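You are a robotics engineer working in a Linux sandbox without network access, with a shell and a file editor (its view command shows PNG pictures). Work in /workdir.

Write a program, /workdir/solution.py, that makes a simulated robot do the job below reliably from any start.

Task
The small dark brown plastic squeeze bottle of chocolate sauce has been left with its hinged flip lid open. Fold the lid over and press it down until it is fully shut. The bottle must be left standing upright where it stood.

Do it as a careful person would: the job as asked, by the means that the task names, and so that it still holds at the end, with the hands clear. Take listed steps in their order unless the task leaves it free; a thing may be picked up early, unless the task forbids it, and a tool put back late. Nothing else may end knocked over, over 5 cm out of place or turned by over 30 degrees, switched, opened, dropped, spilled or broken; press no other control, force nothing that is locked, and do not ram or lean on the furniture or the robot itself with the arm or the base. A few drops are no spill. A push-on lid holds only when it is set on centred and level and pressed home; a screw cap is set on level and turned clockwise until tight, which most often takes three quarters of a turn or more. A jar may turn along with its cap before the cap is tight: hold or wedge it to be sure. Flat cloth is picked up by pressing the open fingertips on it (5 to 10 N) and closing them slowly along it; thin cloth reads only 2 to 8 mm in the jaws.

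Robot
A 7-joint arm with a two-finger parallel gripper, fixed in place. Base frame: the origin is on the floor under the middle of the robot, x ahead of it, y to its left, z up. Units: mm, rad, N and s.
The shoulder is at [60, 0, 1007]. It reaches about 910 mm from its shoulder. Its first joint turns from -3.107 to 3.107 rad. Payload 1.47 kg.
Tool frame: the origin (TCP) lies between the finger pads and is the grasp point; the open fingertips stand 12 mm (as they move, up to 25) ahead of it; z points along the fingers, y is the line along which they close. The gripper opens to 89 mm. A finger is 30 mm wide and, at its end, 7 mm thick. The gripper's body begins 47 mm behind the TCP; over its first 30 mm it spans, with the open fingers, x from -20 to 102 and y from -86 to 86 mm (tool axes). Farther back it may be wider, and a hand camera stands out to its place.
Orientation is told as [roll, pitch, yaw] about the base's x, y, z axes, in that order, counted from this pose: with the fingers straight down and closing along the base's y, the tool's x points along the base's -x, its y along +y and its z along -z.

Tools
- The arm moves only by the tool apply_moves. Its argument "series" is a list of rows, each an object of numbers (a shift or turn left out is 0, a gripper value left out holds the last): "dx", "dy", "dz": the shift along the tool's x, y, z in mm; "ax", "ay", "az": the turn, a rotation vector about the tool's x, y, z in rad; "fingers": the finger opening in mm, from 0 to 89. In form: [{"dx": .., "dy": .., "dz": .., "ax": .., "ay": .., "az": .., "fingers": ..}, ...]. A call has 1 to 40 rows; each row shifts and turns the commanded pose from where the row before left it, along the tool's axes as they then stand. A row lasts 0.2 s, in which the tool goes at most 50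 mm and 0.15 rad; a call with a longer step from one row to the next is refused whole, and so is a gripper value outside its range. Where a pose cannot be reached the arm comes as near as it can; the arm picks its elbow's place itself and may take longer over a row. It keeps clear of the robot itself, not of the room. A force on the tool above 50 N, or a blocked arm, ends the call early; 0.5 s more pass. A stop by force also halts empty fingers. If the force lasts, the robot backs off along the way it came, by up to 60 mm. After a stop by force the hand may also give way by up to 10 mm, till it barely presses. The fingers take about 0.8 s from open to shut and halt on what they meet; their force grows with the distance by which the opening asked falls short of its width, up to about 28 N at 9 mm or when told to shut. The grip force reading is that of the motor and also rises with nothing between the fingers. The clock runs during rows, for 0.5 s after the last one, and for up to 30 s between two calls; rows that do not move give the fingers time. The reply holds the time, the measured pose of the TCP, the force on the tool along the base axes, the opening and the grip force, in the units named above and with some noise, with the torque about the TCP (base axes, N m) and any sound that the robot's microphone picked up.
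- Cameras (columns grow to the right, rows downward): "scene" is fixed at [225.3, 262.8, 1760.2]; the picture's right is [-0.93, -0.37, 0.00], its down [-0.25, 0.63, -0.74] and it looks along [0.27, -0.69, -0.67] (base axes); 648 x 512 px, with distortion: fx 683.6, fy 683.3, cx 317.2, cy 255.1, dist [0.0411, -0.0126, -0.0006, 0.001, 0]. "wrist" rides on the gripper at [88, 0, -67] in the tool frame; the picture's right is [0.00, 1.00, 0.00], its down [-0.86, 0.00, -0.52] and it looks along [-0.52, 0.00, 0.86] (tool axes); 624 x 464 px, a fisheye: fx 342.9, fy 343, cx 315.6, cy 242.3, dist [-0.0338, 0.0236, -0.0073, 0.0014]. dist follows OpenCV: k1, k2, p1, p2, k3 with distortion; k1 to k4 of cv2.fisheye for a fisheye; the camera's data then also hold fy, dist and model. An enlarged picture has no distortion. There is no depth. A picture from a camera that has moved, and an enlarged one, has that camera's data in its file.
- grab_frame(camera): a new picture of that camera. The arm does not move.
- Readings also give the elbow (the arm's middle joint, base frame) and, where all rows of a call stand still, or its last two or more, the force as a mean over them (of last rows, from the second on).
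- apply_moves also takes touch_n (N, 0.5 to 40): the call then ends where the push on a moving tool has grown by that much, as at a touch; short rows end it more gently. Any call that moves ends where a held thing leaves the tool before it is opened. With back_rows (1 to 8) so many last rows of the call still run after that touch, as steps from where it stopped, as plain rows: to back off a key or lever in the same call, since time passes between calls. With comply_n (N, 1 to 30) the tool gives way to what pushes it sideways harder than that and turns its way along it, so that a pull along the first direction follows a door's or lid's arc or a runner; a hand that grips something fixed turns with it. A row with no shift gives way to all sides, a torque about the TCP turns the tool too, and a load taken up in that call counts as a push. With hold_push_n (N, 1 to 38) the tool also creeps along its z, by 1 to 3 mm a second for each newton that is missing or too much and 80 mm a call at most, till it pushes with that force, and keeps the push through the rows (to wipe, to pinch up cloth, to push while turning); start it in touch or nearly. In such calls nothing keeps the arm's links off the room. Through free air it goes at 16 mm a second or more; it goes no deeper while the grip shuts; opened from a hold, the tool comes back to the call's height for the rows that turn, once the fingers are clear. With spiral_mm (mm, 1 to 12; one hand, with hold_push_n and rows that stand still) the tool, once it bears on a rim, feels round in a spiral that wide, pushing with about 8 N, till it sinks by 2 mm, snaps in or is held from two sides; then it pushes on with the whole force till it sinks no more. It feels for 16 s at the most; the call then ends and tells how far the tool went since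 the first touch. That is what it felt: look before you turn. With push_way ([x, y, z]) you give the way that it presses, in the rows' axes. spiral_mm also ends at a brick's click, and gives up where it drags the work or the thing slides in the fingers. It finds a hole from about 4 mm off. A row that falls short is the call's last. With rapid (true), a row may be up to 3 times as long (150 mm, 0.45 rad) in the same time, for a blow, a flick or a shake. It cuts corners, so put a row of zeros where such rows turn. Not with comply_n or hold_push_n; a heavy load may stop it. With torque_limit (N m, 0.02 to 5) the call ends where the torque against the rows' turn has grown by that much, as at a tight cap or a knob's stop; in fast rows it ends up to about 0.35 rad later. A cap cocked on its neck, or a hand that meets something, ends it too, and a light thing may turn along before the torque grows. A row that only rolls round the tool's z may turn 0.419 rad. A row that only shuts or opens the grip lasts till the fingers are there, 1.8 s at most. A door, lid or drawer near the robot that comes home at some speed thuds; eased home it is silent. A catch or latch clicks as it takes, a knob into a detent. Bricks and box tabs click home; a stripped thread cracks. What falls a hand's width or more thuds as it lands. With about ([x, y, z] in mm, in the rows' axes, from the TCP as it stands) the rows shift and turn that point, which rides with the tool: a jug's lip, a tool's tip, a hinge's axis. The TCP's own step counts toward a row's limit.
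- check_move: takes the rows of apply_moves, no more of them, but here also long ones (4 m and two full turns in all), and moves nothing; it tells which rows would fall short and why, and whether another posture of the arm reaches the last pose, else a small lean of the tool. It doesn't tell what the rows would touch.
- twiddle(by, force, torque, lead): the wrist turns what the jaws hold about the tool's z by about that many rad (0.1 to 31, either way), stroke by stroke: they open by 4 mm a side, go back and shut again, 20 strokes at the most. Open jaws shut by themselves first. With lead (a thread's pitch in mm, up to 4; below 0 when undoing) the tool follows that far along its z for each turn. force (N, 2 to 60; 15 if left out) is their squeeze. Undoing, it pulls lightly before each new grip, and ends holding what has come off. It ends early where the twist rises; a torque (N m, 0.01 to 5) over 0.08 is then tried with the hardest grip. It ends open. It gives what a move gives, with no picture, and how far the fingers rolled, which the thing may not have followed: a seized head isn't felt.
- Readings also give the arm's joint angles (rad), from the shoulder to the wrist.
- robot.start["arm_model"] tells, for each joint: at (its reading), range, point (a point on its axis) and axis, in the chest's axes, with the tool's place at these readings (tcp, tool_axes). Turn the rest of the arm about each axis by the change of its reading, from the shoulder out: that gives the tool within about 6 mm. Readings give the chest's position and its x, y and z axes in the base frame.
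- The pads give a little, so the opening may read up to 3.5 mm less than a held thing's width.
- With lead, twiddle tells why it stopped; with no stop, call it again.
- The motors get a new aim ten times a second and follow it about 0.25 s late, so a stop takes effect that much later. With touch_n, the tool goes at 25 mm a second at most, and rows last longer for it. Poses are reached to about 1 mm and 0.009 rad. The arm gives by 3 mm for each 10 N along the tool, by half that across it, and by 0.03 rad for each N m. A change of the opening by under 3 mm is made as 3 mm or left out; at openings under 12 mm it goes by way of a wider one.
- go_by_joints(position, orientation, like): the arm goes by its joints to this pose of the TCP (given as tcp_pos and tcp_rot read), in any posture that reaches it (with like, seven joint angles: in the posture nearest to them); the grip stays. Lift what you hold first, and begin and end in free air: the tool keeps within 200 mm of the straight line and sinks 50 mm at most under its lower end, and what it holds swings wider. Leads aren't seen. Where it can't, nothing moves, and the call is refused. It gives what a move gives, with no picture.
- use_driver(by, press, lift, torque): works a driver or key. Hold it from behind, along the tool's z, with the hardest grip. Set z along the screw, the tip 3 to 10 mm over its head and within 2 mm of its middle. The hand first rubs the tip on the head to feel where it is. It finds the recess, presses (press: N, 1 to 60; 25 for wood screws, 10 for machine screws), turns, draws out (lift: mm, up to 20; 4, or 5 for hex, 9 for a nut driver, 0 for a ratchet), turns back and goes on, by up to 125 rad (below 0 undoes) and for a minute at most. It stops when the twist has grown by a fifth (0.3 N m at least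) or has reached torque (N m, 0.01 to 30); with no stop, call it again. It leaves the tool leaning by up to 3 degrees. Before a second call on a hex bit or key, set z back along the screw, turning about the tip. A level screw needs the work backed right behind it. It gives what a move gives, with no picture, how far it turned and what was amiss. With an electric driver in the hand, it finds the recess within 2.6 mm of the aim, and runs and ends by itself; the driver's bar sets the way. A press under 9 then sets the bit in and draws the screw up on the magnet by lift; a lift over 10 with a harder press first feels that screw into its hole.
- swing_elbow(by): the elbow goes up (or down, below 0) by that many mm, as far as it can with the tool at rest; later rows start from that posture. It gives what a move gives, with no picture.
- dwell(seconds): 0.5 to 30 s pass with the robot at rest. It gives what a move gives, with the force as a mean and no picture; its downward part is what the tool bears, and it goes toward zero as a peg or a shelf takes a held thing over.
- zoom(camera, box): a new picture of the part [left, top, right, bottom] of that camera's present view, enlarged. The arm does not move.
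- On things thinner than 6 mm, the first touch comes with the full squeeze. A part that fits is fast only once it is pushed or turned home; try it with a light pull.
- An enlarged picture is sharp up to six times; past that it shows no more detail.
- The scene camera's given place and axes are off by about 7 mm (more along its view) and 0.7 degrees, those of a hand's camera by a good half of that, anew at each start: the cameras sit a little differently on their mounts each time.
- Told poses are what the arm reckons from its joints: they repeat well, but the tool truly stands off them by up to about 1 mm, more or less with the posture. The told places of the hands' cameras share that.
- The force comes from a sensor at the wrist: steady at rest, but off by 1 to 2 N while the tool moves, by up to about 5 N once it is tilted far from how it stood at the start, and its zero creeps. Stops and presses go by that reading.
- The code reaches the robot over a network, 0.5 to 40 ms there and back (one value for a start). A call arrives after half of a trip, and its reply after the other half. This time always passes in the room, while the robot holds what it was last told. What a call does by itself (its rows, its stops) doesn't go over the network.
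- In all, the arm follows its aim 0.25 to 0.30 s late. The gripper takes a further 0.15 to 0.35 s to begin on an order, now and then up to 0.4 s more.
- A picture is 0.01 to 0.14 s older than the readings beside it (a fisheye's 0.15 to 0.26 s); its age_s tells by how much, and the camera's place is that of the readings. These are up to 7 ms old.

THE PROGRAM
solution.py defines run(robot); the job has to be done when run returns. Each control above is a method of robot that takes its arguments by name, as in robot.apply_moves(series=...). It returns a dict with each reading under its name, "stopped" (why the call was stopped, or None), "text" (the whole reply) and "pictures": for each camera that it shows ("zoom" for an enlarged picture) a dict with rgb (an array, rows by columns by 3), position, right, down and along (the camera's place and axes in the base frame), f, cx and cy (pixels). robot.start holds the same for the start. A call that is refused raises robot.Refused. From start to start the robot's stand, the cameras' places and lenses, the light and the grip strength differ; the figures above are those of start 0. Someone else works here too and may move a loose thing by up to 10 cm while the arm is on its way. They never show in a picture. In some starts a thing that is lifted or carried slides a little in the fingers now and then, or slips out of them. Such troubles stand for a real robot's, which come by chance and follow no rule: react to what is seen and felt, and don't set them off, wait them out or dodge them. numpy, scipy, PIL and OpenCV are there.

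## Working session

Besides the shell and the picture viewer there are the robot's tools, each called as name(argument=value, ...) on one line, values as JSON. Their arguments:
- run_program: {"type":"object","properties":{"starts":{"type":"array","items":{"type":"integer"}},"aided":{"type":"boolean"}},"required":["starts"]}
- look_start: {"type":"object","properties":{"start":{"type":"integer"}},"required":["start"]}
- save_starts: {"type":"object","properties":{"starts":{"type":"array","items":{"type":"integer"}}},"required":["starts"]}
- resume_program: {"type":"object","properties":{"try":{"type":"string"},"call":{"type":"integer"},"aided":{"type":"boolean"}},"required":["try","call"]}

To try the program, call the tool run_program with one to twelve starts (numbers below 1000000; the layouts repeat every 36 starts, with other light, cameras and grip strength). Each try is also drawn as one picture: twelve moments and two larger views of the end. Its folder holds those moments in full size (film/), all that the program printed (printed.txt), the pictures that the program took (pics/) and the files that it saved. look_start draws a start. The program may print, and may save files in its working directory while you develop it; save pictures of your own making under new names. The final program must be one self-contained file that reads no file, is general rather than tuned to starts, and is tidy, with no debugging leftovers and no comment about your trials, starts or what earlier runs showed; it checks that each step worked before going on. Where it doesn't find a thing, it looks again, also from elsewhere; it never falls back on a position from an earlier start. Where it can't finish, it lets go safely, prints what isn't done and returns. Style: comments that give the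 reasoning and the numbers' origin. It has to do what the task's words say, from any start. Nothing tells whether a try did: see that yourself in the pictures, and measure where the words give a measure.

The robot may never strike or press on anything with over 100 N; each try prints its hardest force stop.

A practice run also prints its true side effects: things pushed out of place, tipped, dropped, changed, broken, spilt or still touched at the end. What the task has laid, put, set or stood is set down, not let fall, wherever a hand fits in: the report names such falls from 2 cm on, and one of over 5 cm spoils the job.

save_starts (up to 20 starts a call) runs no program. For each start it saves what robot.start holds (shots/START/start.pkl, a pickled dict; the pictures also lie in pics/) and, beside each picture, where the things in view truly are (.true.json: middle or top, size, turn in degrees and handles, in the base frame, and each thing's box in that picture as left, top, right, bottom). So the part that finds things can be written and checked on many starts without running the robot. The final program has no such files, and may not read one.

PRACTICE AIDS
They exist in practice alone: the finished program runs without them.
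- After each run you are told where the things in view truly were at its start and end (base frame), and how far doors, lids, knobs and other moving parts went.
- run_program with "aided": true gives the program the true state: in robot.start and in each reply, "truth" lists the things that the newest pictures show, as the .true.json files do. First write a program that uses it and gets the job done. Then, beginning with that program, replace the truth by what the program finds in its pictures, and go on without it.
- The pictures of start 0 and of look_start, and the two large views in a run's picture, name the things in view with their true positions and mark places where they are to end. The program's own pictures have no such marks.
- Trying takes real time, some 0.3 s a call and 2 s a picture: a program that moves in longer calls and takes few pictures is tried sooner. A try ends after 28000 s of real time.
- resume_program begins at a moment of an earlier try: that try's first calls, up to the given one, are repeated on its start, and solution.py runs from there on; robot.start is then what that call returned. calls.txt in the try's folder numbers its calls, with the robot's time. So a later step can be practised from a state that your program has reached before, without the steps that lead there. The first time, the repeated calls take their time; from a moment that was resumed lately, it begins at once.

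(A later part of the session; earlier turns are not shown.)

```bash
    """Finds how the camera sits on its mount from the open fingers, whose place is known.

    Its told place is off by some 4 mm and 0.4 degrees, too much for a lid of this size.
    Where the fingers don't show well, the view's mount is kept.
    """
    mount, support = fit_edges(view, lambda values: finger_edges(view, values), np.zeros(6),
                               spread=np.repeat([3.0, 0.006], 3), reaches=(24, 16, 8, 4, 2, 2))
    return mount if support.mean() > 0.9 else view.mount


class Fit(NamedTuple):
    """Support is the matched share of the outline; evidence is its matched less its unmatched length.

    Fits are ranked by evidence, so one that explains the open lid too beats one of the cap alone.
    """
    evidence: float
    support: float
    bottle: Bottle


def fit_bottle(view, guess, reaches=(7, 5, 4, 3, 2, 2)):
    values, support = fit_edges(view, lambda values: bottle_edges(view, Bottle(*values)), np.array(guess),
                                spread=np.array([20, 20, 20, 0.3, 0.3]), reaches=reaches)
    return Fit((2 * support - 1).sum(), support.mean(), Bottle(*values))


# --- Finding the bottle in a picture ------------------------------------------

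# Label, glare and shadow may cost up to a third of the outline; chance matches less than half.
MIN_SUPPORT = 0.55


class Matcher:
    """Slides outlines over a picture to where it gets brighter outward along most of them."""
    WAYS = 16
    SLACK = 48  # px: about the way from the lid's middle to the bottle's, seen from close by
    STRIDE = 3

    def __init__(self, view):
        self.view = view
        self.last_pixel = np.array(view.light.shape[::-1]) - 1
        grid = np.dstack(np.indices(view.light.shape)[::-1])
        rises = []
        for angle in np.arange(self.WAYS) * 2 * np.pi / self.WAYS:
            across = 2.5 * np.array([np.cos(angle), np.sin(angle)])
            rise = sample(view.light, grid + across) - sample(view.light, grid - across)
            # Capped, so that a few harsh edges can't outweigh a whole outline.
            rises.append(np.pad(maximum_filter(np.clip(rise / 0.6, 0, 1) * view.clear, 5), self.SLACK))
        windows = sliding_window_view(np.array(rises), (2 * self.SLACK + 1,) * 2, (1, 2))
        self.shifted = windows[..., ::self.STRIDE, ::self.STRIDE]

    def slide(self, bottle, spot):
        """The best score of the bottle's outline about a pixel, and the bottle moved there."""
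        edges = bottle_edges(self.view, bottle, spacing=5.0)
        pixels, normals = edges.pixels_for(bottle)[edges.outer], edges.normals[edges.outer]
        shift = spot - pixels.mean(0)
        columns, rows = np.clip(np.round(pixels + shift).astype(int), 0, self.last_pixel).T
        ways = np.round(np.arctan2(normals[:, 1], normals[:, 0]) * self.WAYS / (2 * np.pi)).astype(int)
        scores = self.shifted[ways, rows, columns].mean(0)
        shift += self.STRIDE * np.array(np.unravel_index(scores.argmax(), scores.shape))[::-1] - self.SLACK
        top = self.view.point_at_height(self.view.project(bottle.top) + shift, bottle.z)
        return scores.max(), Bottle(*top, *bottle[3:])

    def best_fit(self, spot, heights, bearings, openings):
        """For each height and lid angle, fits the two likeliest bearings; returns the best fit."""
        fits = []
        for z, opening in itertools.product(heights, openings):
            top = self.view.point_at_height(spot, z)
            guesses = sorted(self.slide(Bottle(*top, bearing, opening), spot) for bearing in bearings)
            # A long slide changes the perspective, hence the second one.
            fits += [fit_bottle(self.view, self.slide(guess, spot)[1]) for _, guess in guesses[-2:]]
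        return max(fits)


def brown_spots(view):
    """Pixels amid dark, reddish patches of about the bottle's size, the most distinct first."""
    red, green = view.colour[..., 0], view.colour[..., 1]
    darkness = np.clip(cv2.GaussianBlur(view.light, (0, 0), 40) - view.light, 0, 0.8)
    patches = cv2.GaussianBlur(darkness * (red > 1.15 * green + 2) * view.clear, (0, 0), 9)
    rows, columns = np.nonzero((patches == maximum_filter(patches, 61)) & (patches > 0.15))
    return np.column_stack([columns, rows])[np.argsort(-patches[rows, columns])]


def in_reach(point):
    return np.hypot(point[0] - SHOULDER_X, point[1]) < REACH


def search(view, heights):
    """Fits that may be the bottle, from all over a picture, its cap near one of these heights."""
    matcher = Matcher(view)
    coarse = np.radians(range(0, 360, 30)), np.radians([10, 120])
    fine = np.radians(range(0, 360, 15)), np.radians(range(0, 151, 15))
    fits = []
    for spot in brown_spots(view)[:4]:
        reachable = [z for z in heights if in_reach(view.point_at_height(spot, z))]
        if reachable:
            rough = matcher.best_fit(spot, reachable, *coarse)
            if rough.support > 0.4:
                fits += [rough, matcher.best_fit(spot, [rough.bottle.z], *fine)]
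    return [fit for fit in fits if fit.support > MIN_SUPPORT and in_reach(fit.bottle)]


def is_brown(view, bottle):
    """Whether most of its upper part is brown, with red near 1.6 times green: not grey, not red."""
    inside = view.project(bottle.place(np.vstack([ring(12, 12, z) for z in (-5, -20, -35, -50)])))
    red, green = (sample(view.colour[..., channel], inside) + 4 for channel in (0, 1))
    return np.mean((red > 1.2 * green) & (red < 2.2 * green)) > 0.6


# --- The arm ------------------------------------------------------------------

# Well over what stands on a counter, and still within easy reach.
CLEAR_HEIGHT = 1300.0
STILL_ROW = {"dx": 0.0}


class Setback(Exception):
    """A step didn't go as planned."""


def leaning(heading, lean):
    """Tool axes with the fingers leaning from straight down toward a heading, the camera uppermost."""
    return Rotation.from_euler("yz", [-lean, heading]).as_matrix() @ np.diag([1.0, -1.0, -1.0])


class Hand:
    """The gripper and its camera, moved in the base frame."""

    def __init__(self, robot):
        self.robot, self.reading = robot, robot.start
        self.mount = np.zeros(6)
        self.clicked = False
        picture = robot.start["pictures"]["wrist"]
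        self.camera = self.axes.T @ (picture["position"] - self.tcp)
        self.gaze = self.axes.T @ picture["along"]

    @property
    def tcp(self):
        return np.array(self.reading["tcp_pos"], float)

    @property
    def axes(self):
        return Rotation.from_euler("xyz", self.reading["tcp_rot"]).as_matrix() @ TOOL_AT_ZERO

    @property
    def upward_force(self):
        return self.reading.get("mean force", self.reading["ft_force"])[2]

    def apply(self, rows, **options):
        self.reading = self.robot.apply_moves(series=rows, **options)
        self.clicked |= "click" in self.reading["text"]

    def follow(self, path, axes=None, step=40.0, **options):
        """Goes through the points at up to `step` mm a row; tells whether nothing stopped it."""
        place, now = self.tcp, self.axes
        axes = now if axes is None else axes
        rows = []
        for point in np.atleast_2d(path):
            turn = Rotation.from_matrix(now.T @ axes).as_rotvec()
            # A row may turn by 0.15 rad at most.
            count = int(max(np.linalg.norm(point - place) / step, np.linalg.norm(turn) / 0.13)) + 1
            for _ in range(count):
                values = np.append(now.T @ (point - place), turn) / count
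                rows.append(dict(zip(("dx", "dy", "dz", "ax", "ay", "az"), values.tolist())))
                now = now @ Rotation.from_rotvec(turn / count).as_matrix()
            place = point
        # Two still rows let arm and camera catch up, and give the force as a mean.
        rows += [STILL_ROW] * 2
        for first in range(0, len(rows), 40):
            self.apply(rows[first:first + 40], **options)
            if self.reading["stopped"]:
                return False
        return True

    def move(self, path, axes, **options):
        """Follows a path that should be free, and makes sure that the hand got to its end."""
        goal = np.atleast_2d(path)[-1]
        # Rows are relative, so a long way can end some millimetres off; a second go mends that.
        for way in (path, goal):
            if not self.follow(way, axes, **options):
                raise Setback("the hand met something on its way")
            twist = Rotation.from_matrix(self.axes.T @ axes).magnitude()
            if np.linalg.norm(self.tcp - goal) < 3 and twist < 0.04:
                return
        raise Setback("the arm can't reach the bottle")

    def set_fingers(self, opening):
        if abs(self.reading["grip_width"] - opening) > 3:
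            self.apply([{"fingers": opening}, STILL_ROW, STILL_ROW])
            if abs(self.reading["grip_width"] - opening) > 3:
                raise Setback("the fingers don't get to the opening asked")

    def rise(self):
        """Goes straight up, which frees the hand from anything that it may be touching."""
        if self.tcp[2] < CLEAR_HEIGHT - 100:
            self.follow([*self.tcp[:2], CLEAR_HEIGHT - 50], step=20.0)

    def go_to_lookout(self, heading):
        """Takes the camera, half the arm's reach out, to where it sees right across the counter."""
        self.rise()
        place = np.array([SHOULDER_X + 450 * np.cos(heading), 450 * np.sin(heading), CLEAR_HEIGHT])
        turn = Rotation.from_matrix(leaning(heading, np.radians(50)) @ TOOL_AT_ZERO).as_euler("xyz")
        # With the elbow up and the wrist unflipped, straight moves from here meet no joint's limit.
        self.reading = self.robot.go_by_joints(position=place.tolist(), orientation=turn.tolist(),
                                               like=[float(heading), -0.4, 0, 1.8, 0, 0.8, 0])
        self.apply([STILL_ROW] * 2)

    def aim(self, target, axes, distance):
        """Puts the target in the middle of the camera's picture, that far away."""
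        self.move(target - axes @ (self.camera + distance * self.gaze), axes)

    def view_of(self, picture):
        return View(picture, self.tcp, self.axes, self.reading["grip_width"], self.mount)

    def look(self):
        """A picture past the open fingers, which also tell how the camera sits."""
        self.set_fingers(FULLY_OPEN)
        view = self.view_of(self.robot.grab_frame(camera="wrist")["pictures"]["wrist"])
        self.mount = view.mount = fit_mount(view)
        return view

    def magnify(self, middle, half_size):
        """An enlarged picture of the square about a pixel."""
        corners = np.append(middle - half_size, middle + half_size).round().astype(int)
        return self.view_of(self.robot.zoom(camera="wrist", box=corners.tolist())["pictures"]["zoom"])


# --- The job ------------------------------------------------------------------

# With the fingers straight down the arm wouldn't reach far across the counter.
WORK_LEAN = np.radians(40)
# The lowest corner of the leaning fingertips, in the tool's axes; shutting takes them forward.
OPEN_CORNER = np.array([-15.0, 0.0, 12.0])
SHUT_CORNER = np.array([-15.0, 0.0, 23.0])
# The lid turns freely down to its catch, 5.6 degrees short of shut. Folding stops 7 mm short
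# of the catch; from twice that angle a push from above still turns the lid, not the bottle.
FOLDED = np.radians(20)
PRESSABLE = np.radians(40)
SHUT = np.radians(5.6 / 2)
# Twice the 2 N by which the force reading may be off while the tool moves.
TOUCH = 4.0
# Catches take up to about 35 N; a little above 40 N the arm counts as blocked.
MAX_PRESS = 37.0


def along_hinge(bottle, lean):
    """Tool axes with the fingers closing across the hinge and leaning away from the robot."""
    way = bottle.axes[:, 0] * np.copysign(1, bottle.axes[:, 0] @ bottle.top)
    return leaning(np.arctan2(way[1], way[0]), lean)


def sightings(hand):
    """Yields where the bottle seems to be, from one lookout after another."""
    for heading in np.radians([0, -30, 30, -15, 15, -45, 45]):
        try:
            hand.go_to_lookout(heading)
            view = hand.look()
            # The counter's height isn't given: try caps 22 to 56 cm under the camera, 12 % apart.
            fits = search(view, view.picture["position"][2] - np.geomspace(220, 560, 9))
            fits = [fit for fit in fits if is_brown(view, fit.bottle)]
            if fits:
                # The hand goes down only to what a second look, head on, shows at that height too.
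                glimpse = max(fits).bottle
                hand.go_to_lookout(np.arctan2(glimpse.y, glimpse.x - SHOULDER_X))
                fits = [fit for fit in search(hand.look(), [glimpse.z]) if abs(fit.bottle.z - glimpse.z) < 40]
        except hand.robot.Refused:
            continue
        if fits:
            yield max(fits).bottle


def locate(hand, last_seen):
    """Looks down on the bottle, wherever it stands now; None if it is nowhere to be seen upright."""
    for guess in itertools.chain([last_seen] if last_seen else [], sightings(hand)):
        # Both viewpoints keep the fingers 3 cm over an upright lid; the second one shifts any glare.
        for lean, distance in ((WORK_LEAN, 200), (np.radians(55), 240)):
            hand.aim(guess.top, along_hinge(guess, lean), distance)
            fits = search(hand.look(), [guess.z])
            if fits:
                return max(fits).bottle
    return None


def confirm(hand, bottle):
    """Measures the bottle anew from close by, since someone may have moved it."""
    fit = fit_bottle(hand.look(), bottle, reaches=(14, 10, 7, 5, 3, 2, 2))
    shift = fit.bottle.top - bottle.top
    # The height comes from the outline's size alone, so it is less sure than the place.
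    if fit.support < MIN_SUPPORT or np.hypot(*shift[:2]) > 7 or abs(shift[2]) > 14:
        raise Setback("the bottle isn't where it was seen")
    return fit.bottle


def push_point(bottle, opening):
    """Where the finger's corner is when its pad bears on the back of the lid at this angle.

    It keeps 11 mm from the lid's front edge, so as not to slip over it: below that edge
    while the lid leans outward, and on the lid's face once it leans over the cap.
    """
    lid = bottle._replace(opening=opening)
    if opening > np.pi / 2:
        return lid.place(np.array([0, -CAP_RADIUS, LID_TOP]), on_lid=True) - 11 * UP
    return lid.place(np.array([0, 11 - CAP_RADIUS, LID_TOP]), on_lid=True)


def fold(hand, bottle):
    """Straddles the cap with the open hand and lays the lid over with the flat of one pad.

    The light, tall bottle tips under less than a newton sideways, so the pad follows the
    lid's own arc, slowly, and leaves the catch to a push from above.
    """
    axes = along_hinge(bottle, WORK_LEAN)
    outward = bottle.axes[:, 1]
    corner = axes @ OPEN_CORNER + outward * FULLY_OPEN / 2
    # The pad comes down 14 mm behind the lid, from 60 mm over the cap; an upright lid is 44 high.
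    behind = 14 * outward - corner
    hover = push_point(bottle, bottle.opening) + behind
    hover[2] = bottle.z + 60 - corner[2]
    hand.move(hover, axes, step=25.0)
    bottle = confirm(hand, bottle)
    hand.move(push_point(bottle, bottle.opening) + behind, axes, step=5.0, touch_n=TOUCH)
    bottle = confirm(hand, bottle)
    arc = [push_point(bottle, opening) - corner for opening in np.linspace(bottle.opening, FOLDED, 10)]
    hand.move(arc, axes, step=3.0, touch_n=TOUCH)
    hand.move(hand.tcp + 40 * UP, axes, step=15.0)
    bottle = locate(hand, bottle)
    if bottle is None or bottle.opening > PRESSABLE:
        raise Setback("the lid didn't fold over")
    return bottle


def press(hand, bottle, lever):
    """Presses straight down on the lid, `lever` mm from the hinge, till its catch clicks."""
    axes = along_hinge(bottle, WORK_LEAN)
    spot, corner = np.array([0, HINGE[1] - lever, LID_TOP]), axes @ SHUT_CORNER
    hand.move(bottle.place(spot) - corner + 35 * UP, axes, step=20.0)
    # Shut fingers would hide the cap, so the last look comes before they shut.
    bottle = confirm(hand, bottle)
    home = bottle.place(spot) - corner
    hand.set_fingers(0)
    # A pressable lid stands up to 23 mm higher than a shut one.
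    hand.move(home + 25 * UP, axes, step=5.0)
    unloaded, hand.clicked = hand.upward_force, False
    # Fingertips that get lower than the lid is thick have missed it.
    lowest = home - (LID_TOP + 1) * UP
    hand.follow(lowest - UP, step=2.5, touch_n=TOUCH)
    # The arm gives by about 1 mm a newton, so in such steps the catch gets no more than it needs.
    push, depth = hand.upward_force - unloaded, 0
    while not hand.clicked and push < MAX_PRESS and hand.tcp[2] > lowest[2] and depth < 60:
        unblocked = hand.follow(hand.tcp - 3 * UP, step=1.6)
        push, depth = max(push, hand.upward_force - unloaded), depth + 3
        if not unblocked:
            break
    if hand.clicked and push < 10:
        # A weak catch leaves too little spring in the arm to be sure of following the lid home.
        hand.follow(hand.tcp - 3 * UP, step=1.6)
    hand.follow(hand.tcp + (depth + 35) * UP, step=8.0)
    if not hand.clicked and push < MAX_PRESS / 2:
        raise Setback("the fingers missed the lid")
    return bottle


def check_shut(hand, bottle):
    """Looks along the hinge, where a lid that only rests on its catch shows as tilted."""
    hand.set_fingers(FULLY_OPEN)
    hand.aim(bottle.top, along_hinge(bottle, np.radians(70)), 200)
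    view = hand.look()
    fits = search(view, [bottle.z])
    if not fits:
        raise Setback("the bottle isn't seen standing upright")
    bottle = max(fits).bottle
    close_up = hand.magnify(view.project(bottle.top), 80)
    if abs(fit_bottle(close_up, bottle, reaches=(12, 8, 6, 4, 3, 3)).bottle.opening) > SHUT:
        raise Setback("the lid is not fully shut")


def run(robot):
    hand = Hand(robot)
    bottle = None
    # Nearer the lid's front the catch takes less force, but the bottle stands less firmly.
    levers = itertools.cycle((26, 31))
    # After a setback the hand rises, looks again and goes on from how things then stand.
    for _ in range(6):
        try:
            bottle = locate(hand, bottle)
            if bottle is None:
                problem = "no upright bottle of chocolate sauce is to be seen"
                break
            if bottle.opening > PRESSABLE:
                bottle = fold(hand, bottle)
            bottle = press(hand, bottle, next(levers))
            check_shut(hand, bottle)
            print("Done: the lid is shut and the bottle stands upright.")
            return
        except (Setback, robot.Refused) as setback:
            problem = setback
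            print(f"Setback: {problem}.")
        finally:
            hand.rise()
    print(f"Not done, the lid may still be open: {problem}.")
EOF
cat > dev/fuzz.py <<'EOF'
from data import *
import sys,time,warnings; sys.path.insert(0,'src')
from final import *
from multiprocessing import Pool
warnings.simplefilter('error')
def job(f):
    cv2.setNumThreads(1)
    s=pickle.load(open(f,'rb')); p=dict(s['pictures']['wrist']); k=int(f.split('/')[1]); rng=np.random.default_rng(k)
    R=Rotation.from_euler('xyz',s['tcp_rot']).as_matrix()@TOOL_AT_ZERO
    if k%3==1: p['rgb']=np.ascontiguousarray(p['rgb'][::-1])
    if k%3==2:
        Q=leaning(0,np.radians(rng.uniform(50,100)))@R.T; tcp=np.array(s['tcp_pos'])
        for n in('right','down','along'): p[n]=Q@p[n]
        p['position']=tcp+Q@(p['position']-tcp); R=Q@R
        p['rgb']=(cv2.GaussianBlur(rng.uniform(0,1,(464,624)),(0,0),12)>.5)[...,None]*np.array([150,120,80],np.uint8)+np.array([50,25,15],np.uint8)
    if k==33: p['rgb']=p['rgb']*0
    v=View(p,np.array(s['tcp_pos']),R,s['grip_width'],np.zeros(6)); v.mount=fit_mount(v)
    F=search(v,p['position'][2]-np.geomspace(220,560,9)); F=[x for x in F if is_brown(v,x.bottle)]
    return k,k%3,[(round(float(x.support),2),np.round(x.bottle.top).tolist()) for x in F[:1]]
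if __name__=='__main__':
    with Pool(2) as p: print([r for r in p.map(job,sorted(glob.glob('shots/*/start.pkl'))) if r[2]])
EOF
time OMP_NUM_THREADS=1 OPENBLAS_NUM_THREADS=1 python dev/fuzz.py
cat > src/h_hard.py <<'EOF'
_run0=_run
def _run(robot):
    _run0(robot)
    r=robot.grab_frame(camera='wrist'); z=robot.r.dwell(seconds=0.5); robot.start={**z,'pictures':r['pictures']}
    h=Hand(robot)
    for lever in (26,31):
        b=locate(h,None); n=len(robot.moves); b=press(h,b,lever)
        NOTES.append('PRESS '+str([(np.round(m[2]).astype(int).tolist(),m[3] and m[3][:30]) for m in robot.moves[n:][-3:]])); check_shut(h,b); h.rise()
    NOTES[:]=[x for x in NOTES if x.startswith(('PRESS','checkz'))]
EOF
cat src/final.py src/harness.py src/h_hard.py > solution.py
```

```text
[(0, 0, [(0.94, [677.0, -198.0, 1060.0])]), (10, 1, [(0.67, [352.0, -212.0, 786.0])]), (12, 0, [(0.91, [627.0, -150.0, 1064.0])]), (13, 1, [(0.66, [479.0, -229.0, 785.0])]), (15, 0, [(0.88, [671.0, -201.0, 1063.0])]), (18, 0, [(0.98, [622.0, -249.0, 1061.0])]), (21, 0, [(0.9, [622.0, -150.0, 1060.0])]), (22, 1, [(0.57, [387.0, -246.0, 861.0])]), (24, 0, [(0.87, [619.0, -152.0, 1063.0])]), (25, 1, [(0.55, [341.0, -257.0, 819.0])]), (27, 0, [(0.63, [374.0, -323.0, 792.0])]), (3, 0, [(0.56, [383.0, -367.0, 807.0])]), (30, 0, [(0.57, [429.0, -466.0, 694.0])]), (31, 1, [(0.67, [411.0, -265.0, 720.0])]), (32, 2, [(0.56, [658.0, 195.0, 844.0])]), (34, 1, [(0.55, [419.0, -167.0, 771.0])]), (4, 1, [(0.56, [389.0, -159.0, 858.0])]), (6, 0, [(0.57, [482.0, -247.0, 751.0])]), (7, 1, [(0.58, [137.0, -97.0, 963.0])]), (9, 0, [(0.73, [812.0, -392.0, 833.0])])]Exception ignored in: <_io.FileIO name='shots/13/start.pkl' mode='rb' closefd=True>
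Traceback (most recent call last):
  File "/workdir/dev/fuzz.py", line 8, in job
    s=pickle.load(open(f,'rb')); p=dict(s['pictures']['wrist']); k=int(f.split('/')[1]); rng=np.random.default_rng(k)
ResourceWarning: unclosed file <_io.BufferedReader name='shots/13/start.pkl'>
Exception ignored in: <_io.FileIO name='shots/0/start.pkl' mode='rb' closefd=True>
Traceback (most recent call last):
  File "/workdir/dev/fuzz.py", line 8, in job
    s=pickle.load(open(f,'rb')); p=dict(s['pictures']['wrist']); k=int(f.split('/')[1]); rng=np.random.default_rng(k)
ResourceWarning: unclosed file <_io.BufferedReader name='shots/0/start.pkl'>
Exception ignored in: <_io.FileIO name='shots/14/start.pkl' mode='rb' closefd=True>
Traceback (most recent call last):
  File "/workdir/dev/fuzz.py", line 8, in job
    s=pickle.load(open(f,'rb')); p=dict(s['pictures']['wrist']); k=int(f.split('/')[1]); rng=np.random.default_rng(k)
ResourceWarning: unclosed file <_io.BufferedReader name='shots/14/start.pkl'>
Exception ignored in: <_io.FileIO name='shots/1/start.pkl' mode='rb' closefd=True>
Traceback (most recent call last):
  File "/workdir/dev/fuzz.py", line 8, in job
    s=pickle.load(open(f,'rb')); p=dict(s['pictures']['wrist']); k=int(f.split('/')[1]); rng=np.random.default_rng(k)
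ResourceWarning: unclosed file <_io.BufferedReader name='shots/1/start.pkl'>
Exception ignored in: <_io.FileIO name='shots/15/start.pkl' mode='rb' closefd=True>
Traceback (most recent call last):
  File "/workdir/dev/fuzz.py", line 8, in job
    s=pickle.load(open(f,'rb')); p=dict(s['pictures']['wrist']); k=int(f.split('/')[1]); rng=np.random.default_rng(k)
ResourceWarning: unclosed file <_io.BufferedReader name='shots/15/start.pkl'>
Exception ignored in: <_io.FileIO name='shots/10/start.pkl' mode='rb' closefd=True>
Traceback (most recent call last):
  File "/workdir/dev/fuzz.py", line 8, in job
    s=pickle.load(open(f,'rb')); p=dict(s['pictures']['wrist']); k=int(f.split('/')[1]); rng=np.random.default_rng(k)
ResourceWarning: unclosed file <_io.BufferedReader name='shots/10/start.pkl'>
Exception ignored in: <_io.FileIO name='shots/16/start.pkl' mode='rb' closefd=True>
Traceback (most recent call last):
  File "/workdir/dev/fuzz.py", line 8, in job
    s=pickle.load(open(f,'rb')); p=dict(s['pictures']['wrist']); k=int(f.split('/')[1]); rng=np.random.default_rng(k)
ResourceWarning: unclosed file <_io.BufferedReader name='shots/16/start.pkl'>
Exception ignored in: <_io.FileIO name='shots/11/start.pkl' mode='rb' closefd=True>
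Traceback (most recent call last):
  File "/workdir/dev/fuzz.py", line 8, in job
    s=pickle.load(open(f,'rb')); p=dict(s['pictures']['wrist']); k=int(f.split('/')[1]); rng=np.random.default_rng(k)
ResourceWarning: unclosed file <_io.BufferedReader name='shots/11/start.pkl'>
Exception ignored in: <_io.FileIO name='shots/17/start.pkl' mode='rb' closefd=True>
Traceback (most recent call last):
  File "/workdir/dev/fuzz.py", line 8, in job
    s=pickle.load(open(f,'rb')); p=dict(s['pictures']['wrist']); k=int(f.split('/')[1]); rng=np.random.default_rng(k)
ResourceWarning: unclosed file <_io.BufferedReader name='shots/17/start.pkl'>
Exception ignored in: <_io.FileIO name='shots/18/start.pkl' mode='rb' closefd=True>
Traceback (most recent call last):
  File "/workdir/dev/fuzz.py", line 8, in job
    s=pickle.load(open(f,'rb')); p=dict(s['pictures']['wrist']); k=int(f.split('/')[1]); rng=np.random.default_rng(k)
ResourceWarning: unclosed file <_io.BufferedReader name='shots/18/start.pkl'>
Exception ignored in: <_io.FileIO name='shots/12/start.pkl' mode='rb' closefd=True>
Traceback (most recent call last):
  File "/workdir/dev/fuzz.py", line 8, in job
    s=pickle.load(open(f,'rb')); p=dict(s['pictures']['wrist']); k=int(f.split('/')[1]); rng=np.random.default_rng(k)
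ResourceWarning: unclosed file <_io.BufferedReader name='shots/12/start.pkl'>
Exception ignored in: <_io.FileIO name='shots/19/start.pkl' mode='rb' closefd=True>
Traceback (most recent call last):
  File "/workdir/dev/fuzz.py", line 8, in job
    s=pickle.load(open(f,'rb')); p=dict(s['pictures']['wrist']); k=int(f.split('/')[1]); rng=np.random.default_rng(k)
ResourceWarning: unclosed file <_io.BufferedReader name='shots/19/start.pkl'>
Exception ignored in: <_io.FileIO name='shots/22/start.pkl' mode='rb' closefd=True>
Traceback (most recent call last):
  File "/workdir/dev/fuzz.py", line 8, in job
    s=pickle.load(open(f,'rb')); p=dict(s['pictures']['wrist']); k=int(f.split('/')[1]); rng=np.random.default_rng(k)
ResourceWarning: unclosed file <_io.BufferedReader name='shots/22/start.pkl'>
Exception ignored in: <_io.FileIO name='shots/2/start.pkl' mode='rb' closefd=True>
Traceback (most recent call last):
  File "/workdir/dev/fuzz.py", line 8, in job
    s=pickle.load(open(f,'rb')); p=dict(s['pictures']['wrist']); k=int(f.split('/')[1]); rng=np.random.default_rng(k)
ResourceWarning: unclosed file <_io.BufferedReader name='shots/2/start.pkl'>
Exception ignored in: <_io.FileIO name='shots/23/start.pkl' mode='rb' closefd=True>
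Traceback (most recent call last):
  File "/workdir/dev/fuzz.py", line 8, in job
    s=pickle.load(open(f,'rb')); p=dict(s['pictures']['wrist']); k=int(f.split('/')[1]); rng=np.random.default_rng(k)
ResourceWarning: unclosed file <_io.BufferedReader name='shots/23/start.pkl'>
Exception ignored in: <_io.FileIO name='shots/24/start.pkl' mode='rb' closefd=True>
Traceback (most recent call last):
  File "/workdir/dev/fuzz.py", line 8, in job
    s=pickle.load(open(f,'rb')); p=dict(s['pictures']['wrist']); k=int(f.split('/')[1]); rng=np.random.default_rng(k)
ResourceWarning: unclosed file <_io.BufferedReader name='shots/24/start.pkl'>
Exception ignored in: <_io.FileIO name='shots/20/start.pkl' mode='rb' closefd=True>
Traceback (most recent call last):
  File "/workdir/dev/fuzz.py", line 8, in job
    s=pickle.load(open(f,'rb')); p=dict(s['pictures']['wrist']); k=int(f.split('/')[1]); rng=np.random.default_rng(k)
ResourceWarning: unclosed file <_io.BufferedReader name='shots/20/start.pkl'>
Exception ignored in: <_io.FileIO name='shots/21/start.pkl' mode='rb' closefd=True>
Traceback (most recent call last):
  File "/workdir/dev/fuzz.py", line 8, in job
    s=pickle.load(open(f,'rb')); p=dict(s['pictures']['wrist']); k=int(f.split('/')[1]); rng=np.random.default_rng(k)
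ResourceWarning: unclosed file <_io.BufferedReader name='shots/21/start.pkl'>
Exception ignored in: <_io.FileIO name='shots/25/start.pkl' mode='rb' closefd=True>
Traceback (most recent call last):
  File "/workdir/dev/fuzz.py", line 8, in job
    s=pickle.load(open(f,'rb')); p=dict(s['pictures']['wrist']); k=int(f.split('/')[1]); rng=np.random.default_rng(k)
ResourceWarning: unclosed file <_io.BufferedReader name='shots/25/start.pkl'>
Exception ignored in: <_io.FileIO name='shots/27/start.pkl' mode='rb' closefd=True>
Traceback (most recent call last):
  File "/workdir/dev/fuzz.py", line 8, in job
    s=pickle.load(open(f,'rb')); p=dict(s['pictures']['wrist']); k=int(f.split('/')[1]); rng=np.random.default_rng(k)
ResourceWarning: unclosed file <_io.BufferedReader name='shots/27/start.pkl'>
Exception ignored in: <_io.FileIO name='shots/26/start.pkl' mode='rb' closefd=True>
Traceback (most recent call last):
  File "/workdir/dev/fuzz.py", line 8, in job
    s=pickle.load(open(f,'rb')); p=dict(s['pictures']['wrist']); k=int(f.split('/')[1]); rng=np.random.default_rng(k)
ResourceWarning: unclosed file <_io.BufferedReader name='shots/26/start.pkl'>
Exception ignored in: <_io.FileIO name='shots/28/start.pkl' mode='rb' closefd=True>
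Traceback (most recent call last):
  File "/workdir/dev/fuzz.py", line 8, in job
    s=pickle.load(open(f,'rb')); p=dict(s['pictures']['wrist']); k=int(f.split('/')[1]); rng=np.random.default_rng(k)
ResourceWarning: unclosed file <_io.BufferedReader name='shots/28/start.pkl'>
Exception ignored in: <_io.FileIO name='shots/31/start.pkl' mode='rb' closefd=True>
Traceback (most recent call last):
  File "/workdir/dev/fuzz.py", line 8, in job
    s=pickle.load(open(f,'rb')); p=dict(s['pictures']['wrist']); k=int(f.split('/')[1]); rng=np.random.default_rng(k)
ResourceWarning: unclosed file <_io.BufferedReader name='shots/31/start.pkl'>
Exception ignored in: <_io.FileIO name='shots/29/start.pkl' mode='rb' closefd=True>
Traceback (most recent call last):
  File "/workdir/dev/fuzz.py", line 8, in job
    s=pickle.load(open(f,'rb')); p=dict(s['pictures']['wrist']); k=int(f.split('/')[1]); rng=np.random.default_rng(k)
ResourceWarning: unclosed file <_io.BufferedReader name='shots/29/start.pkl'>
Exception ignored in: <_io.FileIO name='shots/32/start.pkl' mode='rb' closefd=True>
Traceback (most recent call last):
  File "/workdir/dev/fuzz.py", line 8, in job
    s=pickle.load(open(f,'rb')); p=dict(s['pictures']['wrist']); k=int(f.split('/')[1]); rng=np.random.default_rng(k)
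ResourceWarning: unclosed file <_io.BufferedReader name='shots/32/start.pkl'>
Exception ignored in: <_io.FileIO name='shots/3/start.pkl' mode='rb' closefd=True>
Traceback (most recent call last):
  File "/workdir/dev/fuzz.py", line 8, in job
    s=pickle.load(open(f,'rb')); p=dict(s['pictures']['wrist']); k=int(f.split('/')[1]); rng=np.random.default_rng(k)
ResourceWarning: unclosed file <_io.BufferedReader name='shots/3/start.pkl'>
Exception ignored in: <_io.FileIO name='shots/33/start.pkl' mode='rb' closefd=True>
Traceback (most recent call last):
  File "/workdir/dev/fuzz.py", line 8, in job
    s=pickle.load(open(f,'rb')); p=dict(s['pictures']['wrist']); k=int(f.split('/')[1]); rng=np.random.default_rng(k)
ResourceWarning: unclosed file <_io.BufferedReader name='shots/33/start.pkl'>
Exception ignored in: <_io.FileIO name='shots/30/start.pkl' mode='rb' closefd=True>
Traceback (most recent call last):
  File "/workdir/dev/fuzz.py", line 8, in job
    s=pickle.load(open(f,'rb')); p=dict(s['pictures']['wrist']); k=int(f.split('/')[1]); rng=np.random.default_rng(k)
ResourceWarning: unclosed file <_io.BufferedReader name='shots/30/start.pkl'>
Exception ignored in: <_io.FileIO name='shots/34/start.pkl' mode='rb' closefd=True>
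Traceback (most recent call last):
  File "/workdir/dev/fuzz.py", line 8, in job
    s=pickle.load(open(f,'rb')); p=dict(s['pictures']['wrist']); k=int(f.split('/')[1]); rng=np.random.default_rng(k)
ResourceWarning: unclosed file <_io.BufferedReader name='shots/34/start.pkl'>
Exception ignored in: <_io.FileIO name='shots/4/start.pkl' mode='rb' closefd=True>
Traceback (most recent call last):
  File "/workdir/dev/fuzz.py", line 8, in job
    s=pickle.load(open(f,'rb')); p=dict(s['pictures']['wrist']); k=int(f.split('/')[1]); rng=np.random.default_rng(k)
ResourceWarning: unclosed file <_io.BufferedReader name='shots/4/start.pkl'>
Exception ignored in: <_io.FileIO name='shots/35/start.pkl' mode='rb' closefd=True>
Traceback (most recent call last):
  File "/workdir/dev/fuzz.py", line 8, in job
    s=pickle.load(open(f,'rb')); p=dict(s['pictures']['wrist']); k=int(f.split('/')[1]); rng=np.random.default_rng(k)
ResourceWarning: unclosed file <_io.BufferedReader name='shots/35/start.pkl'>
Exception ignored in: <_io.FileIO name='shots/9/start.pkl' mode='rb' closefd=True>
Traceback (most recent call last):
  File "/workdir/dev/fuzz.py", line 8, in job
    s=pickle.load(open(f,'rb')); p=dict(s['pictures']['wrist']); k=int(f.split('/')[1]); rng=np.random.default_rng(k)
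ResourceWarning: unclosed file <_io.BufferedReader name='shots/9/start.pkl'>
Exception ignored in: <_io.FileIO name='shots/5/start.pkl' mode='rb' closefd=True>
Traceback (most recent call last):
  File "/workdir/dev/fuzz.py", line 8, in job
    s=pickle.load(open(f,'rb')); p=dict(s['pictures']['wrist']); k=int(f.split('/')[1]); rng=np.random.default_rng(k)
ResourceWarning: unclosed file <_io.BufferedReader name='shots/5/start.pkl'>
Exception ignored in: <_io.FileIO name='shots/6/start.pkl' mode='rb' closefd=True>
Traceback (most recent call last):
  File "/workdir/dev/fuzz.py", line 8, in job
    s=pickle.load(open(f,'rb')); p=dict(s['pictures']['wrist']); k=int(f.split('/')[1]); rng=np.random.default_rng(k)
ResourceWarning: unclosed file <_io.BufferedReader name='shots/6/start.pkl'>
Exception ignored in: <_io.FileIO name='shots/7/start.pkl' mode='rb' closefd=True>
Traceback (most recent call last):
  File "/workdir/dev/fuzz.py", line 8, in job
    s=pickle.load(open(f,'rb')); p=dict(s['pictures']['wrist']); k=int(f.split('/')[1]); rng=np.random.default_rng(k)
ResourceWarning: unclosed file <_io.BufferedReader name='shots/7/start.pkl'>
Exception ignored in: <_io.FileIO name='shots/8/start.pkl' mode='rb' closefd=True>
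Traceback (most recent call last):
  File "/workdir/dev/fuzz.py", line 8, in job
    s=pickle.load(open(f,'rb')); p=dict(s['pictures']['wrist']); k=int(f.split('/')[1]); rng=np.random.default_rng(k)
ResourceWarning: unclosed file <_io.BufferedReader name='shots/8/start.pkl'>

real	2m13.730s
user	3m56.474s
sys	0m1.308s
```

run_program(starts=[38,39,40], aided=true)

```text
start 38: the program ran to its end; ended at 182 s after 102 calls; force stops 0; side effects: none; picture: runs/017_start38/film.png
truly, at the start (base frame, mm): chocolate sauce bottle flip lid middle [620.0, -119.0, 1083.0], turned to 120.0 degrees (shut 0.0, open 150.0)
truly, at the end (base frame, mm): chocolate sauce bottle flip lid middle [621.0, -151.0, 1071.0], turned to -0.0 degrees (shut 0.0, open 150.0); chocolate sauce bottle middle [621.0, -150.0, 983.0], turned 0.0 degrees; sponge middle [750.0, -350.0, 916.0]
truly, parts that move: chocolate sauce bottle flip lid turns from 0 (shut) to 150 (open) degrees: 120 at the start, -0 to 120 on the way, -0 at the end
Done: the lid is shut and the bottle stands upright.
checkz 0.54 [-0.7 -0.1 -0.5 0.2 -0.3]@-0.0 | PRESS [([-4, 2, 36], None), ([-4, 3, 38], 'stopped in row 4: the arm was '), ([-1, 2, -1], None)] | checkz 0.53 [-0.3 0.6 0.0 0.0 -0.3]@-0.0 | PRESS [([-3, 2, 35], None), ([-4, 2, 38], 'stopped in row 4: the arm was '), ([-1, 1, -1], None)] | checkz 0.54 [-0.8 -0.3 -0.4 0.4 -0.2]@-0.0

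start 39: the program ran to its end; ended at 196 s after 101 calls; force stops 0; side effects: none; picture: runs/017_start39/film.png
truly, at the start (base frame, mm): chocolate sauce bottle flip lid middle [620.0, -219.0, 1083.0], turned to 120.0 degrees (shut 0.0, open 150.0)
truly, at the end (base frame, mm): chocolate sauce bottle flip lid middle [620.0, -251.0, 1071.0], turned to -0.0 degrees (shut 0.0, open 150.0); chocolate sauce bottle middle [620.0, -250.0, 983.0], turned 0.0 degrees; sponge middle [750.0, -450.0, 916.0]
truly, parts that move: chocolate sauce bottle flip lid turns from 0 (shut) to 150 (open) degrees: 120 at the start, -0 to 120 on the way, -0 at the end
Done: the lid is shut and the bottle stands upright.
checkz 0.63 [-0.9 -0.1 0.9 0.1 -0.2]@-0.0 | PRESS [([-2, 1, 36], None), ([-2, 2, 39], 'stopped in row 4: the arm was '), ([0, 0, 0], None)] | checkz 0.61 [-0.4 -0.4 0.7 0.0 -0.2]@-0.0 | PRESS [([-1, 0, 34], None), ([-1, 0, 37], 'stopped in row 4: the arm was '), ([0, 0, 0], None)] | checkz 0.63 [-0.8 -0.5 1.4 -0.1 -0.2]@-0.0

start 40: the program ran to its end; ended at 183 s after 99 calls; force stops 0; side effects: none; picture: runs/017_start40/film.png
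truly, at the start (base frame, mm): chocolate sauce bottle flip lid middle [620.0, -169.0, 1083.0], turned to 120.0 degrees (shut 0.0, open 150.0); chocolate sauce bottle middle [620.0, -200.0, 983.0], turned 0.0 degrees
truly, at the end (base frame, mm): chocolate sauce bottle flip lid middle [620.0, -200.0, 1071.0], turned to -0.0 degrees (shut 0.0, open 150.0); chocolate sauce bottle middle [620.0, -200.0, 983.0], turned 0.0 degrees; sponge middle [750.0, -400.0, 916.0]
truly, parts that move: chocolate sauce bottle flip lid turns from 0 (shut) to 150 (open) degrees: 120 at the start, 0 to 120 on the way, -0 at the end
Done: the lid is shut and the bottle stands upright.
checkz 0.59 [-0.6 0.1 0.9 0.3 -0.3]@-0.0 | PRESS [([-3, 1, 36], None), ([-3, 1, 39], 'stopped in row 4: the arm was '), ([0, 0, -1], None)] | checkz 0.59 [-0.3 0.1 1.0 0.2 -0.2]@-0.0 | PRESS [([-3, 0, 34], None), ([-2, 0, 37], 'stopped in row 4: the arm was '), ([0, 0, -1], None)] | checkz 0.59 [-0.3 0.3 1.1 0.4 -0.0]@-0.0
```

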